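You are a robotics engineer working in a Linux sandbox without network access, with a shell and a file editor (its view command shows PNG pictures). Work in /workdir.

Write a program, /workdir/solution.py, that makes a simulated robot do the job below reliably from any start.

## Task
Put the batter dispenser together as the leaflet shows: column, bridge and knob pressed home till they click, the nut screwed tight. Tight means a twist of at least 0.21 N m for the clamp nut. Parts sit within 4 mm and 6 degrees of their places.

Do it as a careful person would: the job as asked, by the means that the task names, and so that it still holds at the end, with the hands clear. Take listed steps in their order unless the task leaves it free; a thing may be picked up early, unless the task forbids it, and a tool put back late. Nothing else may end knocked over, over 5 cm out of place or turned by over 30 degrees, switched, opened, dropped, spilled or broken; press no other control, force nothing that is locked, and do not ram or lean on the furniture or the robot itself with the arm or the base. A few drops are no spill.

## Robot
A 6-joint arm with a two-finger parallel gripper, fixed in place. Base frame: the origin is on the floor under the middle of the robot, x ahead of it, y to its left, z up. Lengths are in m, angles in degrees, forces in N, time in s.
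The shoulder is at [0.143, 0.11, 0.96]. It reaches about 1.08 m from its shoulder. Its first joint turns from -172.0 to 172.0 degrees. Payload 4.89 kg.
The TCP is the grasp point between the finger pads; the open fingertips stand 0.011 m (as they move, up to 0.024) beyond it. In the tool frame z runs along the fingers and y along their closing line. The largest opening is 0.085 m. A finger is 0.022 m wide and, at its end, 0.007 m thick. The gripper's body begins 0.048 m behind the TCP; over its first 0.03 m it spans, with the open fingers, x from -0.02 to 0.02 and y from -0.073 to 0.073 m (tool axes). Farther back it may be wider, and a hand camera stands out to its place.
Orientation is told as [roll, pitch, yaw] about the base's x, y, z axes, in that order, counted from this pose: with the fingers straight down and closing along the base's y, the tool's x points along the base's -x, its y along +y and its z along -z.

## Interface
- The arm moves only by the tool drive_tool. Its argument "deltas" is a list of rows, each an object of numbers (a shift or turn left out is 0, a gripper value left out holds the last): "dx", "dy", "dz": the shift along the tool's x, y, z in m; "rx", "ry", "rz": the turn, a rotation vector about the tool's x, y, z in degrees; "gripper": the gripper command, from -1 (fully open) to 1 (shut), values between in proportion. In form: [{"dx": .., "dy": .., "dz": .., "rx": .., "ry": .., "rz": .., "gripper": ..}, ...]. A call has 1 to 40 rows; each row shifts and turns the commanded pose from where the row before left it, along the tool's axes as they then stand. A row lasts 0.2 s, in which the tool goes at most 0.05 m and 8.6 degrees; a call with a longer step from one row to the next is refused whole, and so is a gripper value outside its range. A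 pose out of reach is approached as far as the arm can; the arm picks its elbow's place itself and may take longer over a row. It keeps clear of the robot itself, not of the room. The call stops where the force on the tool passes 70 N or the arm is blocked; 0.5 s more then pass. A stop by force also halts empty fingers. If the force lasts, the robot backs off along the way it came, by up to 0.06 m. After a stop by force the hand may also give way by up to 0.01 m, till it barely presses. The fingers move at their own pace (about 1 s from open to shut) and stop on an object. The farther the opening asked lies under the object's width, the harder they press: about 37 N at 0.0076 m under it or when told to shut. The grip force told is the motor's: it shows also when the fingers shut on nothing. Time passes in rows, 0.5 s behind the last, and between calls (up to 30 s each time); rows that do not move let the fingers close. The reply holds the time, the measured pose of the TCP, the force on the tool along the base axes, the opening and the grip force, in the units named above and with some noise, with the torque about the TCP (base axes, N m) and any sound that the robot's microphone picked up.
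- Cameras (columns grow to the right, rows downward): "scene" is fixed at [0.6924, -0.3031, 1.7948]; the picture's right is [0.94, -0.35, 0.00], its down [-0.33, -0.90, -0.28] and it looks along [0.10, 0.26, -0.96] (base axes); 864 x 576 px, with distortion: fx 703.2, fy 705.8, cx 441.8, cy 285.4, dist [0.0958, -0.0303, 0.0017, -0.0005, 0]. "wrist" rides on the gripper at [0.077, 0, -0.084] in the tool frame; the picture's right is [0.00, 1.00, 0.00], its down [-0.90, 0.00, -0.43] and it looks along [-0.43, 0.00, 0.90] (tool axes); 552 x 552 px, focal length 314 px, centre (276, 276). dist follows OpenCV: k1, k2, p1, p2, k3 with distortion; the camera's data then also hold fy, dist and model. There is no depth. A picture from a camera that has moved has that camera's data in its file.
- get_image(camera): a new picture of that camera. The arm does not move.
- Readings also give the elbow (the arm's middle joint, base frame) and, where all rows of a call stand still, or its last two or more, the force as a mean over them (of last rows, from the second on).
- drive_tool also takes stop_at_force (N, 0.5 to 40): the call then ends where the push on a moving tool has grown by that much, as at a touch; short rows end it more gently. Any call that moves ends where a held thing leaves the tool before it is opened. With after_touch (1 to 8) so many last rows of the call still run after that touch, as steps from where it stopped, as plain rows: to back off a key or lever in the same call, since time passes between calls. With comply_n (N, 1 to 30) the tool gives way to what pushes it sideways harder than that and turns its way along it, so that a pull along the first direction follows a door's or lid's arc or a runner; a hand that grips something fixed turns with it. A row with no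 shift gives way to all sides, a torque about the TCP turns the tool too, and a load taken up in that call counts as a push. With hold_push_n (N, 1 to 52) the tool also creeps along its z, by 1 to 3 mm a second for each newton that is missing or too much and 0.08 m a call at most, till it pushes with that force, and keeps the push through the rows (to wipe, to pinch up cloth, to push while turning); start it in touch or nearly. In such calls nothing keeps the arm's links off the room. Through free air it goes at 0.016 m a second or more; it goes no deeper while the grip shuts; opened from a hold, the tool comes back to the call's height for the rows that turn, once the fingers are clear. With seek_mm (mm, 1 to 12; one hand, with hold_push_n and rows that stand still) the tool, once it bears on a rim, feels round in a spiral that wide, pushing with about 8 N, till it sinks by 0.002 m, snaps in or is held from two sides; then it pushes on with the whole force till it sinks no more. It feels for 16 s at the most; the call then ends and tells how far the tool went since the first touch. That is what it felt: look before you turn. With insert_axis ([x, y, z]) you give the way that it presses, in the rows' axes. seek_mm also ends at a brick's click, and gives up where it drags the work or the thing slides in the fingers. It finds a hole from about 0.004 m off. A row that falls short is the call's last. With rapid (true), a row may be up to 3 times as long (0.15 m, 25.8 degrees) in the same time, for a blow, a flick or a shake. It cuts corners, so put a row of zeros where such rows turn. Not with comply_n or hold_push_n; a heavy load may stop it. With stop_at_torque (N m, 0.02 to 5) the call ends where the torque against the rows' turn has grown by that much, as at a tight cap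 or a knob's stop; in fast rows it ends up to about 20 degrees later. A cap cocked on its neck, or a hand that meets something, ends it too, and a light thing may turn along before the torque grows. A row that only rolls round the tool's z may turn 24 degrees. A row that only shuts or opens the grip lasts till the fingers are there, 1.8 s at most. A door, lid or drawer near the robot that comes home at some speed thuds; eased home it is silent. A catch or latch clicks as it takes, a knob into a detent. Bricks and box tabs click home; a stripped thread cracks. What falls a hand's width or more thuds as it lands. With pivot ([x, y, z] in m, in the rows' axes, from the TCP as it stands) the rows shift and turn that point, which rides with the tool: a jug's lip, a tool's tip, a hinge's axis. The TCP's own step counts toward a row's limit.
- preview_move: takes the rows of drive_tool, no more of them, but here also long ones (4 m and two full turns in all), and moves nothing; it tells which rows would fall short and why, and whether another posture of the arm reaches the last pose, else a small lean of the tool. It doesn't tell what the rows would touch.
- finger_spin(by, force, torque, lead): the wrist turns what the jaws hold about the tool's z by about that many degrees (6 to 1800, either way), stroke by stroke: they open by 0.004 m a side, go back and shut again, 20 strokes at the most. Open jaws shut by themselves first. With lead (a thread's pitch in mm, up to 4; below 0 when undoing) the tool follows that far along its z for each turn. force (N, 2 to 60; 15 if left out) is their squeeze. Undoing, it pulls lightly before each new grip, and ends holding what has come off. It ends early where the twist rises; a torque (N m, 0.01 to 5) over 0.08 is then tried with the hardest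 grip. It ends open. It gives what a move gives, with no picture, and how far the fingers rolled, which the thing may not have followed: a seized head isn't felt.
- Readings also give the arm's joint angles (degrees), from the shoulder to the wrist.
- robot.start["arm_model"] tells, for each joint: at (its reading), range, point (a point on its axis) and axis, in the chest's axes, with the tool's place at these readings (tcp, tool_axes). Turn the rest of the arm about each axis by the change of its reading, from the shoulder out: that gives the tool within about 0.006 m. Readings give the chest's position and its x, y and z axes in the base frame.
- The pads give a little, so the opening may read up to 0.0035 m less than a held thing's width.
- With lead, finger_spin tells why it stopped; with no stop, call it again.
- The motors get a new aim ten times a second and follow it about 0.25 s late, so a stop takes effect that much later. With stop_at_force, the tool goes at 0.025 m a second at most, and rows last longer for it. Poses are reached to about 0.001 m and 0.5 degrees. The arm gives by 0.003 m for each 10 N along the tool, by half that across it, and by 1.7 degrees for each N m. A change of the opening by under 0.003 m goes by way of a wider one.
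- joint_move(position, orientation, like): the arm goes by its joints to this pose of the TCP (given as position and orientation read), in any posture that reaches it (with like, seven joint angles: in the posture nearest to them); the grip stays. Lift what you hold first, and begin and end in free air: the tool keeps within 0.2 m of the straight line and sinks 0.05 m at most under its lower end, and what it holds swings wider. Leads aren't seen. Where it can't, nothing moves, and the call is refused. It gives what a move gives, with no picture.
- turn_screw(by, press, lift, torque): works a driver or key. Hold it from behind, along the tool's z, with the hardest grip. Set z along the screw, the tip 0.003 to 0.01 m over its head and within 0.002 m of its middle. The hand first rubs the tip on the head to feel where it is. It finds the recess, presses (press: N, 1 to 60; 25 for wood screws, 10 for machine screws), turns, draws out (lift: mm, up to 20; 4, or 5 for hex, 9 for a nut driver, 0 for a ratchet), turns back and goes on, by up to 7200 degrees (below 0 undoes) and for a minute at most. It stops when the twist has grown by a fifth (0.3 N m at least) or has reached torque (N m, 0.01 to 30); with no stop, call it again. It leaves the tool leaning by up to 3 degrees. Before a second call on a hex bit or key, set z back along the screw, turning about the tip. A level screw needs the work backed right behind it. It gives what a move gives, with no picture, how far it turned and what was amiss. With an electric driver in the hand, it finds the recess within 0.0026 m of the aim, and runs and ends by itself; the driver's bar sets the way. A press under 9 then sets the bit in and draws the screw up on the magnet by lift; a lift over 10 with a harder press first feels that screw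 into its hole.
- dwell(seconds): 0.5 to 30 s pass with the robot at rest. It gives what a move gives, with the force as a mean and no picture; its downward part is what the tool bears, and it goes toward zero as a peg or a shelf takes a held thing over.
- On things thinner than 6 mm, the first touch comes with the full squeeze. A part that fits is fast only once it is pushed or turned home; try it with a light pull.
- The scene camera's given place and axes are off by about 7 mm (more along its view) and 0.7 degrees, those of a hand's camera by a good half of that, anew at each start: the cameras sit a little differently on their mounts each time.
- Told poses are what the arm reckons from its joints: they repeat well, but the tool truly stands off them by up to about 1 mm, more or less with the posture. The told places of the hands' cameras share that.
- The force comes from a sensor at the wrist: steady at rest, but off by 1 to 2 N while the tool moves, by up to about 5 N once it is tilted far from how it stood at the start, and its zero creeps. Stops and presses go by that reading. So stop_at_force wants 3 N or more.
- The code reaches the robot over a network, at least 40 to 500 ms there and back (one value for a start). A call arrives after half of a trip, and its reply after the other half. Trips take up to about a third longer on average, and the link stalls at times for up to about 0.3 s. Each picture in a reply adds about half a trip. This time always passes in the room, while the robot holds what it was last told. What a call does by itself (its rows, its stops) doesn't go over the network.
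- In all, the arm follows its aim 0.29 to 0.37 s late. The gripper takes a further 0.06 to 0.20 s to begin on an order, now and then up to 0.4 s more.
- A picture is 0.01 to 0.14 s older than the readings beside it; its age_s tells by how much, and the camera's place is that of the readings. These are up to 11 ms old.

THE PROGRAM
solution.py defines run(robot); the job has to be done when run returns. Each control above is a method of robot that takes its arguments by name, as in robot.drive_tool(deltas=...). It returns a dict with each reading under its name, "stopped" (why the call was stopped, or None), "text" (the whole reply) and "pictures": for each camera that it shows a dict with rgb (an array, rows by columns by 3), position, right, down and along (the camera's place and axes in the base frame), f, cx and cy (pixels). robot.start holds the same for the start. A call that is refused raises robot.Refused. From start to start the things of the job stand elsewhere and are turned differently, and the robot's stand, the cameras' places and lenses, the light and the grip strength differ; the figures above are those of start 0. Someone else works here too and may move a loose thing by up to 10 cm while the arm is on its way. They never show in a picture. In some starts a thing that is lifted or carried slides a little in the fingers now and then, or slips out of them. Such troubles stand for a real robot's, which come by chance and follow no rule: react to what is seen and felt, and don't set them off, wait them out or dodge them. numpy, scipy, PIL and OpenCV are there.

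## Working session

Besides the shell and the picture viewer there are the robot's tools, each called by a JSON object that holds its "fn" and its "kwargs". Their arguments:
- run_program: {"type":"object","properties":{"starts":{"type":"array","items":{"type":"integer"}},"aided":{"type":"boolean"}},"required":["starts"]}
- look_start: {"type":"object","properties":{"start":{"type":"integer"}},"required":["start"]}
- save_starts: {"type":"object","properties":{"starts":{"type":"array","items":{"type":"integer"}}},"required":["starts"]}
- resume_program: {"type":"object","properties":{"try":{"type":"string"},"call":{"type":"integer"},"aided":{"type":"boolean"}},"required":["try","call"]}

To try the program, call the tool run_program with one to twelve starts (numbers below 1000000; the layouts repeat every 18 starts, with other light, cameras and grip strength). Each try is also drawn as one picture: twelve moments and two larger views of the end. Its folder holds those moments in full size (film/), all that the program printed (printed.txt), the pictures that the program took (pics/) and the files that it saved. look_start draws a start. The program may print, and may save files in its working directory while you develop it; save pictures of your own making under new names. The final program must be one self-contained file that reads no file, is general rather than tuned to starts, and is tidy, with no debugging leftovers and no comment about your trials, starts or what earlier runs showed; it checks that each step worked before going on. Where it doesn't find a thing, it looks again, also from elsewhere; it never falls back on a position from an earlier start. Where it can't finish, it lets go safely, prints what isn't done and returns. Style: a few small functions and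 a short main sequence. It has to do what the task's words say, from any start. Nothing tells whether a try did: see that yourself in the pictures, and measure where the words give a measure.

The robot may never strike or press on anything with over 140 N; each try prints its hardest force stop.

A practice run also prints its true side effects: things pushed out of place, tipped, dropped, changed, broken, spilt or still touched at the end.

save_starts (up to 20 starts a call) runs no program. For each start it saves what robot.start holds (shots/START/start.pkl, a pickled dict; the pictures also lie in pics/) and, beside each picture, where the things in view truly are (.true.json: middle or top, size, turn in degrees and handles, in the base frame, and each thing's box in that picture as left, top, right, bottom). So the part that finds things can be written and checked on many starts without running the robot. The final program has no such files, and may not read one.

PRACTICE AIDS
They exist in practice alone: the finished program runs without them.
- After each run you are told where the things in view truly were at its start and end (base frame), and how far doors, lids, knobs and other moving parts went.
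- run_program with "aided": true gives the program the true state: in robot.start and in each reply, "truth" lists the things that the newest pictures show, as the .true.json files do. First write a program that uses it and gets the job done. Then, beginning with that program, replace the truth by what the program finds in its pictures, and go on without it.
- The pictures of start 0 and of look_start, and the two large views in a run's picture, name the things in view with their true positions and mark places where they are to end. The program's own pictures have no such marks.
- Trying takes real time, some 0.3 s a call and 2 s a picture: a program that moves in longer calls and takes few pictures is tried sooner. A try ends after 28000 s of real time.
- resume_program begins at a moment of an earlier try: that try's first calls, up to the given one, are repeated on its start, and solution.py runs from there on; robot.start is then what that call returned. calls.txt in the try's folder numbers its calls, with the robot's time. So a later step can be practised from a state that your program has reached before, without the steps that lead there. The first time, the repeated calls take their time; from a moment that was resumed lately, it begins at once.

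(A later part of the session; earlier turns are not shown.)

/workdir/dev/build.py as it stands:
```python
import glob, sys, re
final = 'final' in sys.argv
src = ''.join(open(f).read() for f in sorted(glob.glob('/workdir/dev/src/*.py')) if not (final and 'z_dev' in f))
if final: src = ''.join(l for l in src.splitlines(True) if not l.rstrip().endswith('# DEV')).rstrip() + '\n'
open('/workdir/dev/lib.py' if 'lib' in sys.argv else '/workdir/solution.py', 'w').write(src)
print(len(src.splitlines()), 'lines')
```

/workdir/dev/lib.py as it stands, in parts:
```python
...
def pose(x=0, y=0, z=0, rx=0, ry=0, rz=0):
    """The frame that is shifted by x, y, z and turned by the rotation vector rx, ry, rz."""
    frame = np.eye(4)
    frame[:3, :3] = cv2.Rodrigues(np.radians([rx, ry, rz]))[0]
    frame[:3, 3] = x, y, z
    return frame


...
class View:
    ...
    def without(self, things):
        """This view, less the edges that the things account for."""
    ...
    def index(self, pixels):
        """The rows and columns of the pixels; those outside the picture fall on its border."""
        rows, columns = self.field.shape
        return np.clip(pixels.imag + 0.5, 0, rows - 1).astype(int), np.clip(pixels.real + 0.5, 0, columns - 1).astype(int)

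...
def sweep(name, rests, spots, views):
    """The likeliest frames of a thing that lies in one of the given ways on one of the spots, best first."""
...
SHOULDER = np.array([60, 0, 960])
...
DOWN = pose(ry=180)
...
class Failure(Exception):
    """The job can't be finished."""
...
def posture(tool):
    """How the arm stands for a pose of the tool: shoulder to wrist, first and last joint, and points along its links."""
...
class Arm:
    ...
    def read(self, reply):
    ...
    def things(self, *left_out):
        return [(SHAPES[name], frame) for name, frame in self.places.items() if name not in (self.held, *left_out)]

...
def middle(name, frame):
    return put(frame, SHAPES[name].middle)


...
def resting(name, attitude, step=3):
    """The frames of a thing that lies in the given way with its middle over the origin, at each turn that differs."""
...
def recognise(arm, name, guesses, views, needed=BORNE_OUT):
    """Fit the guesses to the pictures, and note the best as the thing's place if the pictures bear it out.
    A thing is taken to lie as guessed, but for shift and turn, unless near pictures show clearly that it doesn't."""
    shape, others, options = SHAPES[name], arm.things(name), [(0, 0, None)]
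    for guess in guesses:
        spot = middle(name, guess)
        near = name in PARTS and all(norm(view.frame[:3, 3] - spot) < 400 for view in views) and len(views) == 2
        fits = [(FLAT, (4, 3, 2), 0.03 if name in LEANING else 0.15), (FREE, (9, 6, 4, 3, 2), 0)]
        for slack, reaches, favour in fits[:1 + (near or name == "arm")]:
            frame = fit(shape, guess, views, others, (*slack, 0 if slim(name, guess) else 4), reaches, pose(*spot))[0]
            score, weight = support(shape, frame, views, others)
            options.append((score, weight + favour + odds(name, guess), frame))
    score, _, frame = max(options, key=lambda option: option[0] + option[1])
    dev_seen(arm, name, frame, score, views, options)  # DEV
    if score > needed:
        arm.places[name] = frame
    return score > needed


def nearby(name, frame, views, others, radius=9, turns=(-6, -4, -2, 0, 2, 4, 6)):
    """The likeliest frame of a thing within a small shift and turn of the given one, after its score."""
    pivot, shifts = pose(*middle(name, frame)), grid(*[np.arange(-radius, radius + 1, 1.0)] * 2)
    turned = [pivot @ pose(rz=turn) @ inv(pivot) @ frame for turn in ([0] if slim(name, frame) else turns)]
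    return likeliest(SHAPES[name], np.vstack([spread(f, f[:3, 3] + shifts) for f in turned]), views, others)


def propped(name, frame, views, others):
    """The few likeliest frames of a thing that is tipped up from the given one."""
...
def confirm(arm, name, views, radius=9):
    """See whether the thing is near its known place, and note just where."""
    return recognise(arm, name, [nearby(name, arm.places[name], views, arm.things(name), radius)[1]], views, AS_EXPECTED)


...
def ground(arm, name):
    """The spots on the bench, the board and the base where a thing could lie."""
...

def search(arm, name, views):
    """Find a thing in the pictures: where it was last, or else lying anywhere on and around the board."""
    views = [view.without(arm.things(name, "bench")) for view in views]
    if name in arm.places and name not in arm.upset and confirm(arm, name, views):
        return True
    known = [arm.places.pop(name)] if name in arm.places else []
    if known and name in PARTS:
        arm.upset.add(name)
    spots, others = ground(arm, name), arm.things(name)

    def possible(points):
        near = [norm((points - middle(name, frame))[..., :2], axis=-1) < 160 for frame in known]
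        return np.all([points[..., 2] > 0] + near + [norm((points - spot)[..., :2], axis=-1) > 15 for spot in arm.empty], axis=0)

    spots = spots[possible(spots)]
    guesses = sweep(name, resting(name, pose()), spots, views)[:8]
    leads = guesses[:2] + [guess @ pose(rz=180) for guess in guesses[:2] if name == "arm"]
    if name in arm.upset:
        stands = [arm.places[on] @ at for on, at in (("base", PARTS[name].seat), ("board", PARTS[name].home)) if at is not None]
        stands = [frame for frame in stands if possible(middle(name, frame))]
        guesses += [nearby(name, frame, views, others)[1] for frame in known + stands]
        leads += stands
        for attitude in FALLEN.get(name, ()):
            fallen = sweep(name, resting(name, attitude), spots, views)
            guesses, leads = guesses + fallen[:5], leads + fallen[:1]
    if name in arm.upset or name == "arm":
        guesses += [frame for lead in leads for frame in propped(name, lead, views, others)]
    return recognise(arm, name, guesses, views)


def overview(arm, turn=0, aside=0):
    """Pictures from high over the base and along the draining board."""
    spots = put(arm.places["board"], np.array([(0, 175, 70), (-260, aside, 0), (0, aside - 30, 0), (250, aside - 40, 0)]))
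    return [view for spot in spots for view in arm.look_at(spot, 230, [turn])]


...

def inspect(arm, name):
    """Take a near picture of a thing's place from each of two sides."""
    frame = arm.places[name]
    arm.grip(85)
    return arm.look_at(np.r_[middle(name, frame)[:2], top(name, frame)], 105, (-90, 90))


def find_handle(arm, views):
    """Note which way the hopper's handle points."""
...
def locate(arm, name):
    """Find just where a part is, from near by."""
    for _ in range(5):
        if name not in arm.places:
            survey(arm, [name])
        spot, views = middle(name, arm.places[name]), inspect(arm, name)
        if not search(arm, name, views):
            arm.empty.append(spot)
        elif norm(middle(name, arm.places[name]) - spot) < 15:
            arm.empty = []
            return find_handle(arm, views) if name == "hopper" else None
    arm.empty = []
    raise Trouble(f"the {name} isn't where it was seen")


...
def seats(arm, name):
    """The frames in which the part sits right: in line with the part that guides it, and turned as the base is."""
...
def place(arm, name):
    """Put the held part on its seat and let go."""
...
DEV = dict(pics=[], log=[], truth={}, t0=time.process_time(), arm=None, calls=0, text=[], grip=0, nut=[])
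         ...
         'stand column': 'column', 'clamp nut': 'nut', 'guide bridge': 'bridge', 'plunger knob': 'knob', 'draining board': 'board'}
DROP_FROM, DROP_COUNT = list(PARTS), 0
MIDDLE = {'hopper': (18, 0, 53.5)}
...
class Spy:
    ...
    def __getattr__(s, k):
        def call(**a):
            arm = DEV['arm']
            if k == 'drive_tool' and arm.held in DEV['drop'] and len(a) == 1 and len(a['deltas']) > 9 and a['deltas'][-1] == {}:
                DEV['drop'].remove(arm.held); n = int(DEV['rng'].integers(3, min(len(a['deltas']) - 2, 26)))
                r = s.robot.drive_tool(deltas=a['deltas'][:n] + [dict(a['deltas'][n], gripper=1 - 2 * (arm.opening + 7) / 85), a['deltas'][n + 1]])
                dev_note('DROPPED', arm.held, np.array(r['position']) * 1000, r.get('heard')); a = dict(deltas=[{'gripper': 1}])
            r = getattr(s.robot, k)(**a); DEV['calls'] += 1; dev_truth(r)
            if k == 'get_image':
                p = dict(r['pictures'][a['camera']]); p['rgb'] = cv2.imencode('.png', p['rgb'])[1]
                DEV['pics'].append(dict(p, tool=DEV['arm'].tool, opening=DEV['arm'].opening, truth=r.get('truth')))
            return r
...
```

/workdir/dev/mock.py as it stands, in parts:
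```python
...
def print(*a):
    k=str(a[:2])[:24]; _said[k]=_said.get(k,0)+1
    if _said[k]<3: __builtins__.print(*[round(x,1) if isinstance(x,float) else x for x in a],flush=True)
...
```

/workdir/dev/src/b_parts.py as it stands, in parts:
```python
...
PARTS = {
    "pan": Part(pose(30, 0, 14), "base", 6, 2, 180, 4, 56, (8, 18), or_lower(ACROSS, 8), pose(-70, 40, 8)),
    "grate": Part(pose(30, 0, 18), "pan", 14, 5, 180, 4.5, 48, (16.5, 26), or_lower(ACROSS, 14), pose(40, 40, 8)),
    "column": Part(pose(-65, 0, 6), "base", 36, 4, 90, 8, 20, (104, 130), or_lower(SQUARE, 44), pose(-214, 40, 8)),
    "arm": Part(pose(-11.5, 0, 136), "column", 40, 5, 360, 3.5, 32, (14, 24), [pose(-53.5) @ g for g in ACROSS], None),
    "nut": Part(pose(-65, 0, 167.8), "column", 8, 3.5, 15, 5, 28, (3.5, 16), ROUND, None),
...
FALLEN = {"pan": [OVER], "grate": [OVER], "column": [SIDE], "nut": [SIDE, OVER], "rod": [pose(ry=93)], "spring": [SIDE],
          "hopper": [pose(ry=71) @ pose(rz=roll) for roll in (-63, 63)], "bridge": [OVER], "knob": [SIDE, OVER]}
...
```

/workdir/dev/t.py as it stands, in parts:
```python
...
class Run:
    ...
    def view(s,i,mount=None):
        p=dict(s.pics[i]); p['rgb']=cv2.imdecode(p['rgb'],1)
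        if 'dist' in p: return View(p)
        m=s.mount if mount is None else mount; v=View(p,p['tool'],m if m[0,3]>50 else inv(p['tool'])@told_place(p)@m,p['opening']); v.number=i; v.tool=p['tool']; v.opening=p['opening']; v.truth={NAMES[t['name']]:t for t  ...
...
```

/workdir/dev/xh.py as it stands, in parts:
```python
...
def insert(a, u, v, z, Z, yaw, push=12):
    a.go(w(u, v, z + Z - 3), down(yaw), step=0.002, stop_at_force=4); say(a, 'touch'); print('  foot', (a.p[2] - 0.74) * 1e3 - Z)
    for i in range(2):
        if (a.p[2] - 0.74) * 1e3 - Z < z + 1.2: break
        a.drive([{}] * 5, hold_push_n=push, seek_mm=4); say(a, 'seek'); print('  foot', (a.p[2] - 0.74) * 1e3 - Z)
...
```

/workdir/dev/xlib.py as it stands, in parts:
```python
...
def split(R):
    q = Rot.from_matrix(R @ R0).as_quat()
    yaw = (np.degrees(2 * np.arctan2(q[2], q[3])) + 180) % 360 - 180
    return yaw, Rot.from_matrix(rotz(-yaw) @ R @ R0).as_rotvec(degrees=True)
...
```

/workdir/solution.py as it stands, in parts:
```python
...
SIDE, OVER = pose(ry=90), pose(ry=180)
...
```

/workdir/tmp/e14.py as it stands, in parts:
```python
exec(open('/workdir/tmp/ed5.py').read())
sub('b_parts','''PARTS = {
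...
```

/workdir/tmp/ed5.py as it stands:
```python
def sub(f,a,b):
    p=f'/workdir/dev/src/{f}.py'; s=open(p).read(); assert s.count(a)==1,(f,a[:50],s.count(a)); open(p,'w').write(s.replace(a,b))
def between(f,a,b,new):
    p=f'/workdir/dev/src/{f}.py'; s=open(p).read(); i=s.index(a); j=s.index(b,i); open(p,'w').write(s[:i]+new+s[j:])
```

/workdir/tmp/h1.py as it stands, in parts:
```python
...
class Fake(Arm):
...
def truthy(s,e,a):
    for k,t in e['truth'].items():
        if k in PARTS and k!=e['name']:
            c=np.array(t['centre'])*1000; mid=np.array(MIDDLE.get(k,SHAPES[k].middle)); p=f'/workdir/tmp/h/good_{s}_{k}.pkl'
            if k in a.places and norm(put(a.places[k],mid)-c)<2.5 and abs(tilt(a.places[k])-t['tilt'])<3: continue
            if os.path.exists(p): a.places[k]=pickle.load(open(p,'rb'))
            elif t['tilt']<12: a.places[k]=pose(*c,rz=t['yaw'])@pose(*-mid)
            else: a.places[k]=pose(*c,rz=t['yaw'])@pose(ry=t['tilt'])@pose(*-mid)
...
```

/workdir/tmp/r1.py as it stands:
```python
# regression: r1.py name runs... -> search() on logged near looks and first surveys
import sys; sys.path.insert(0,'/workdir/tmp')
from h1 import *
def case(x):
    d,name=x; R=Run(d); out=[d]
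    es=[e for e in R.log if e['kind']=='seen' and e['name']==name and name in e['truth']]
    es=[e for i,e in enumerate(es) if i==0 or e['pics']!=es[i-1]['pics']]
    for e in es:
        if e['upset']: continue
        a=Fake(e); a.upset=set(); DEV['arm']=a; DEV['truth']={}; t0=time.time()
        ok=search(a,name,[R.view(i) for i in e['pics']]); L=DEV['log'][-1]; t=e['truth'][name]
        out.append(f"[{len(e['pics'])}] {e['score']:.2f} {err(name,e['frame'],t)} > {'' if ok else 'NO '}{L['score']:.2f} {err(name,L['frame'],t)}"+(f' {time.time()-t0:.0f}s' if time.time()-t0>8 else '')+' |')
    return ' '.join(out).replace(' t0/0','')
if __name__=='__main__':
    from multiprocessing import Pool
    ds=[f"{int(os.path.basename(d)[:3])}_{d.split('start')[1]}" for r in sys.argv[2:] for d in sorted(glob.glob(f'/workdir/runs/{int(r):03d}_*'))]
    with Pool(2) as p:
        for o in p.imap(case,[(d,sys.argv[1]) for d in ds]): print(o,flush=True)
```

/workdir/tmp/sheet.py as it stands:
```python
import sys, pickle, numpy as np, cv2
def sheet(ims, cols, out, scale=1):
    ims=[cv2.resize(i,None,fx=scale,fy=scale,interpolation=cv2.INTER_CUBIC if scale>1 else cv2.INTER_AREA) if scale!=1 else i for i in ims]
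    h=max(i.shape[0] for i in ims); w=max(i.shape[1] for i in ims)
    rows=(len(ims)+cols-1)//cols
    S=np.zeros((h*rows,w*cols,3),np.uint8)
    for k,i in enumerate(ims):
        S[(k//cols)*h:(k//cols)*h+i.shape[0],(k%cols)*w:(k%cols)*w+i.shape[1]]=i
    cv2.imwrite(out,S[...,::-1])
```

```bash
cd /workdir; for s in 4 12 13; do grep -A12 "touch spring" runs/020_start$s/log.txt | grep "seen spring" | head -2 | cut -c1-130; done; cat > tmp/r2.py <<'E'
# seat scores with the part absent (guide views before placing) and present
import sys; sys.path.insert(0,'/workdir/tmp')
from h1 import *
name=sys.argv[1]; guide=PARTS[name].guide; ab=[]; pr=[]
for d in sorted(glob.glob('/workdir/runs/02[14]_*')):
    R=Run(f"{int(os.path.basename(d)[:3])}_{d.split('start')[1]}")
    before=[e for e in R.log if e['kind']=='seen' and e['name']==guide and e['built'][-1]==list(PARTS)[list(PARTS).index(name)-1] and len(e['pics'])==2]
    for e in before[:1]:
        a=Fake(e); a.upset=set(); DEV['arm']=a; DEV['truth']={}; a.places[name]=seats(a,name)[0]
        confirm(a,name,[R.view(i).without(a.things(name,'bench')) for i in e['pics']]); ab.append(round(DEV['log'][-1]['score'],2))
print(name,'absent',sorted(ab))
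E
python tmp/r2.py spring & python tmp/r2.py knob; wait; python tmp/r2.py bridge & python tmp/r2.py nut; wait
```

```text
[1081 #421 p95] seen spring 0.28 0.28 [-5.9 -5.6 -0.0  0.0  0.0  6.0] err [-16.3 -11.2   7.1] tilt 0/90
[1081 #421 p95] seen spring 0.29 of20  err [ 2.8 -1.9  7.1] tilt 0/90
[1162 #456 p106] seen spring 0.18 0.08/0.18 [ 4.4  6.5 -7.1  8.9  3.3  4.6] err [ -3.5 -24.9  31.7] tilt 9/25
[1162 #456 p106] seen spring 0.59 of19  err [  39.5  -19.4 -148.6] tilt 95/25
[1107 #411 p90] seen spring 0.16 0.16/0.10 [ 3.5  0.3  0.0  0.0  0.0 -0.0] err [-6.8 22.5 38.1] tilt 0/27
[1107 #411 p90] seen spring 0.64 of19  err [ 106.9  -12.7 -154.5] tilt 0/27
spring absent [np.float64(0.0), np.float64(0.0), np.float64(0.0), np.float64(0.0), np.float64(0.0), np.float64(0.0), np.float64(0.04), np.float64(0.04), np.float64(0.09), np.float64(0.09), np.float64(0.09), np.float64(0.12), np.float64(0.14), np.float64(0.16), np.float64(0.19), np.float64(0.2), np.float64(0.21), np.float64(0.25), np.float64(0.28), np.float64(0.3), np.float64(0.33), np.float64(0.33)]
knob absent [np.float64(0.0), np.float64(0.0), np.float64(0.0), np.float64(0.0), np.float64(0.0), np.float64(0.01), np.float64(0.01), np.float64(0.02), np.float64(0.02), np.float64(0.02), np.float64(0.03), np.float64(0.04), np.float64(0.06), np.float64(0.06), np.float64(0.06), np.float64(0.06), np.float64(0.07), np.float64(0.1), np.float64(0.11), np.float64(0.11), np.float64(0.13), np.float64(0.17)]
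nut absent [np.float64(0.0), np.float64(0.0), np.float64(0.02), np.float64(0.02), np.float64(0.06), np.float64(0.06), np.float64(0.07), np.float64(0.07), np.float64(0.08), np.float64(0.08), np.float64(0.09), np.float64(0.1), np.float64(0.12), np.float64(0.13), np.float64(0.13), np.float64(0.13), np.float64(0.16), np.float64(0.18), np.float64(0.19), np.float64(0.2), np.float64(0.22), np.float64(0.24)]
bridge absent [np.float64(0.01), np.float64(0.03), np.float64(0.03), np.float64(0.03), np.float64(0.04), np.float64(0.04), np.float64(0.04), np.float64(0.04), np.float64(0.04), np.float64(0.05), np.float64(0.05), np.float64(0.05), np.float64(0.06), np.float64(0.06), np.float64(0.06), np.float64(0.06), np.float64(0.06), np.float64(0.07), np.float64(0.07), np.float64(0.08), np.float64(0.1), np.float64(0.12)]
```

```bash
cd /workdir; python - <<'E'
import sys; sys.path.insert(0,'/workdir/dev')
from t import *
for p in ((450,0,800),(900,100,800),(500,-500,800)):
    p=np.array(p); o=pose(*p,rz=np.degrees(np.arctan2(*(p-SHOULDER)[1::-1])))
    print([[round(posture(o@pose(ry=-l)@pose(z=105,rz=t)@DOWN).roll) for t in (-160,0,160)] for l in (0,40)])
E
```

```text
[[140, -20, 180], [114, -46, 154]]
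[[151, -9, -169], [150, -10, -170]]
[[148, -12, -172], [146, -14, -174]]
```

```bash
cd /workdir; cat > tmp/e15.py <<'E'
exec(open('/workdir/tmp/ed5.py').read())
sub('e_find','all(norm(view.frame[:3, 3] - spot) < 400 for view in views) and len(views) == 2','all(norm(view.frame[:3, 3] - spot) < 385 for view in views)')
between('e_find','def search(','def overview','''def undisturbed(arm, name, views):
    """Whether the pictures show a thing that hasn't fallen near its known place."""
    views = [view.without(arm.things(name, "bench")) for view in views]
    return name in arm.places and name not in arm.upset and confirm(arm, name, views)


def search(arm, name, views):
    """Find a thing in the pictures: at its known place, or else lying in any way around there, or anywhere if it has none."""
    if undisturbed(arm, name, views):
        return True
    views, others = [view.without(arm.things(name, "bench")) for view in views], arm.things(name)
    known = [arm.places.pop(name)] if name in arm.places else []
    if known and name in PARTS:
        arm.upset.add(name)

    def possible(points):
        around = [norm((points - middle(name, frame))[..., :2], axis=-1) < 160 for frame in known]
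        return np.all([points[..., 2] > 0, *around, *(norm((points - spot)[..., :2], axis=-1) > 15 for spot in arm.empty)], axis=0)

    spots = ground(arm, name)
    guesses = sweep(name, resting(name, pose()), spots[possible(spots)], views)[:8]
    leads = guesses[:2] + [guess @ pose(rz=180) for guess in guesses[:2] if name == "arm"]
    if name in arm.upset:
        stands = [arm.places[on] @ at for on, at in (("base", PARTS[name].seat), ("board", PARTS[name].home)) if at is not None]
        stands = [frame for frame in stands if possible(middle(name, frame))]
        guesses, leads = guesses + [nearby(name, frame, views, others)[1] for frame in known + stands], leads + stands
        for attitude in FALLEN.get(name, ()):
            fallen = sweep(name, resting(name, attitude), spots[possible(spots)], views)
            guesses, leads = guesses + fallen[:5], leads + fallen[:1]
    if name in arm.upset or name == "arm":
        guesses += [frame for lead in leads for frame in propped(name, lead, views, others)]
    return recognise(arm, name, guesses, views)


''')
sub('e_find','def inspect(arm, name):','def inspect(arm, name, turns=(-90, 90)):')
sub('e_find','105, (-90, 90))\n\n\ndef find_handle','105, turns)\n\n\ndef find_handle')
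sub('e_find','''        if not search(arm, name, views):
            arm.empty.append(spot)''','''        if not undisturbed(arm, name, views) and not search(arm, name, views := views + inspect(arm, name, (0, -170))):
            arm.empty.append(spot)''')
sub('z_dev','''            arm = DEV['arm']
''','''            arm = DEV['arm']
            if time.process_time() - DEV['t0'] > DEV.get('cap', 1500): DEV['cap'] = 1e9; raise Failure('CPU cap')
''')
sub('z_dev',"DROP_FROM, DROP_COUNT = list(PARTS), 0","DROP_FROM, DROP_COUNT = ['pan', 'grate', 'column', 'hopper', 'rod', 'bridge', 'knob'], 3")
E
python tmp/e15.py; python dev/build.py lib; python dev/build.py; head -30 dev/mock.py; (timeout 560 python dev/mock.py 5 drop:column:20,10,0:-214,40 > tmp/m1.txt 2>&1 &  timeout 560 python tmp/h1.py 104:pan 110:pan; wait); tail -5 tmp/m1.txt
```

```text
1402 lines
1402 lines
"""python dev/mock.py LAYOUT [drop:name:rx,ry,rz:u,v] [slide:name:mm] [skip:name]  -- kinematic stand-in for logic tests"""
import sys, os; sys.path.insert(0,'/workdir/dev')
from t import *
import lib
COL=dict(bench=(120,120,122),board=(190,185,170),base=(120,175,150),arm=(165,50,45),knob=(160,30,30),pan=(170,170,172),grate=(50,50,52),column=(150,150,150),nut=(185,185,185),hopper=(135,135,135),rod=(160,158,155),spring=(80,80,82),bridge=(45,45,48),hand=(35,33,30))
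INV={v:k for k,v in NAMES.items()}
def render(cam,things,rng):
    f,c=314,276; u,v=np.meshgrid(np.arange(552.),np.arange(552.))
    d=(unit(np.stack([(u-c)/f,(v-c)/f,np.ones_like(u)],-1))@cam[:3,:3].T).astype(np.float32); o=cam[:3,3]
    depth=np.where(d[...,2]<-1e-3,(740-o[2])/np.minimum(d[...,2],-1e-3),1e5); img=np.tile(np.array(COL['bench'],np.float32),(552,552,1))
    L=unit(np.array([.5,.25,.83]))
    for name,shape,fr in things:
        lo=put(inv(fr),o); ld=d@fr[:3,:3]
        with np.errstate(all='ignore'): a,b=(shape.low-lo)/ld,(shape.high-lo)/ld
        t0,t1=np.maximum(np.minimum(a,b).max(-1),5),np.maximum(a,b).min(-1); m=(t0<t1)&(t0<depth)
        idx=np.nonzero(m); t=t0[m]; e=t1[m]; dd=ld[m]; act=np.arange(len(t)); hit=np.zeros(len(t),bool)
        for _ in range(70):
            if not len(act): break
            s=shape.distance(lo+t[act,None]*dd[act]); h=s<0.04; hit[act[h]]=True; t[act]+=np.where(h,0,np.maximum(s,.08)); act=act[~h&(t[act]<e[act])]
        hit&=t<depth[idx]; p=lo+t[hit,None]*dd[hit]
        n=unit(np.stack([shape.distance(p+k*.1)-shape.distance(p-k*.1) for k in np.eye(3)],-1))@fr[:3,:3].T
        ii=(idx[0][hit],idx[1][hit]); depth[ii]=t[hit]; img[ii]=np.array(COL[name])*(0.62+0.45*(n@L)+(0 if name in('hand','board') else 0.006*np.minimum(p[:,2],30)-.12))[:,None]
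    return np.clip(cv2.GaussianBlur(img,(0,0),.7)+rng.normal(0,1.5,img.shape),0,255).astype(np.uint8)
_said={}
def print(*a):
    k=str(a[:2])[:24]; _said[k]=_said.get(k,0)+1
    if _said[k]<3: __builtins__.print(*[round(x,1) if isinstance(x,float) else x for x in a],flush=True)
class Mock:
    Refused=Exception
    def __init__(s,n,events):
104:pan ok 0.81 d1 t0/0 30s | ok 0.77 d1 t0/0 49s |
110:pan ok 0.74 d7 t28/12 50s | ok 0.76 d1 t9/12 43s |
Trying again: the column slipped out of the fingers.
[784 #350 p79] SCREWED 19 grip 40 torques [(30, 180)]
The nut took 0.30 N m.
END pan 0.5/-0/0 grate 0.5/-0/0 column 0.0/0/0 arm 0.4/-0/0 nut 0.3/0/0 hopper 0.3/-0/0 rod 0.4/0/0 spring 0.4/0/0 bridge 0.5/-0/0 knob 0.5/0/0
clicks 3 cpu 430 clock 1158.0000000000805
```

```bash
cd /workdir; grep -n "^DROP_FROM" solution.py; python -c "import ast;ast.parse(open('solution.py').read())"; rm -rf dev/src_v6; cp -r dev/src dev/src_v6; cp solution.py tmp/solution_v6.py
```

```text
1301:DROP_FROM, DROP_COUNT = ['pan', 'grate', 'column', 'hopper', 'rod', 'bridge', 'knob'], 3
```

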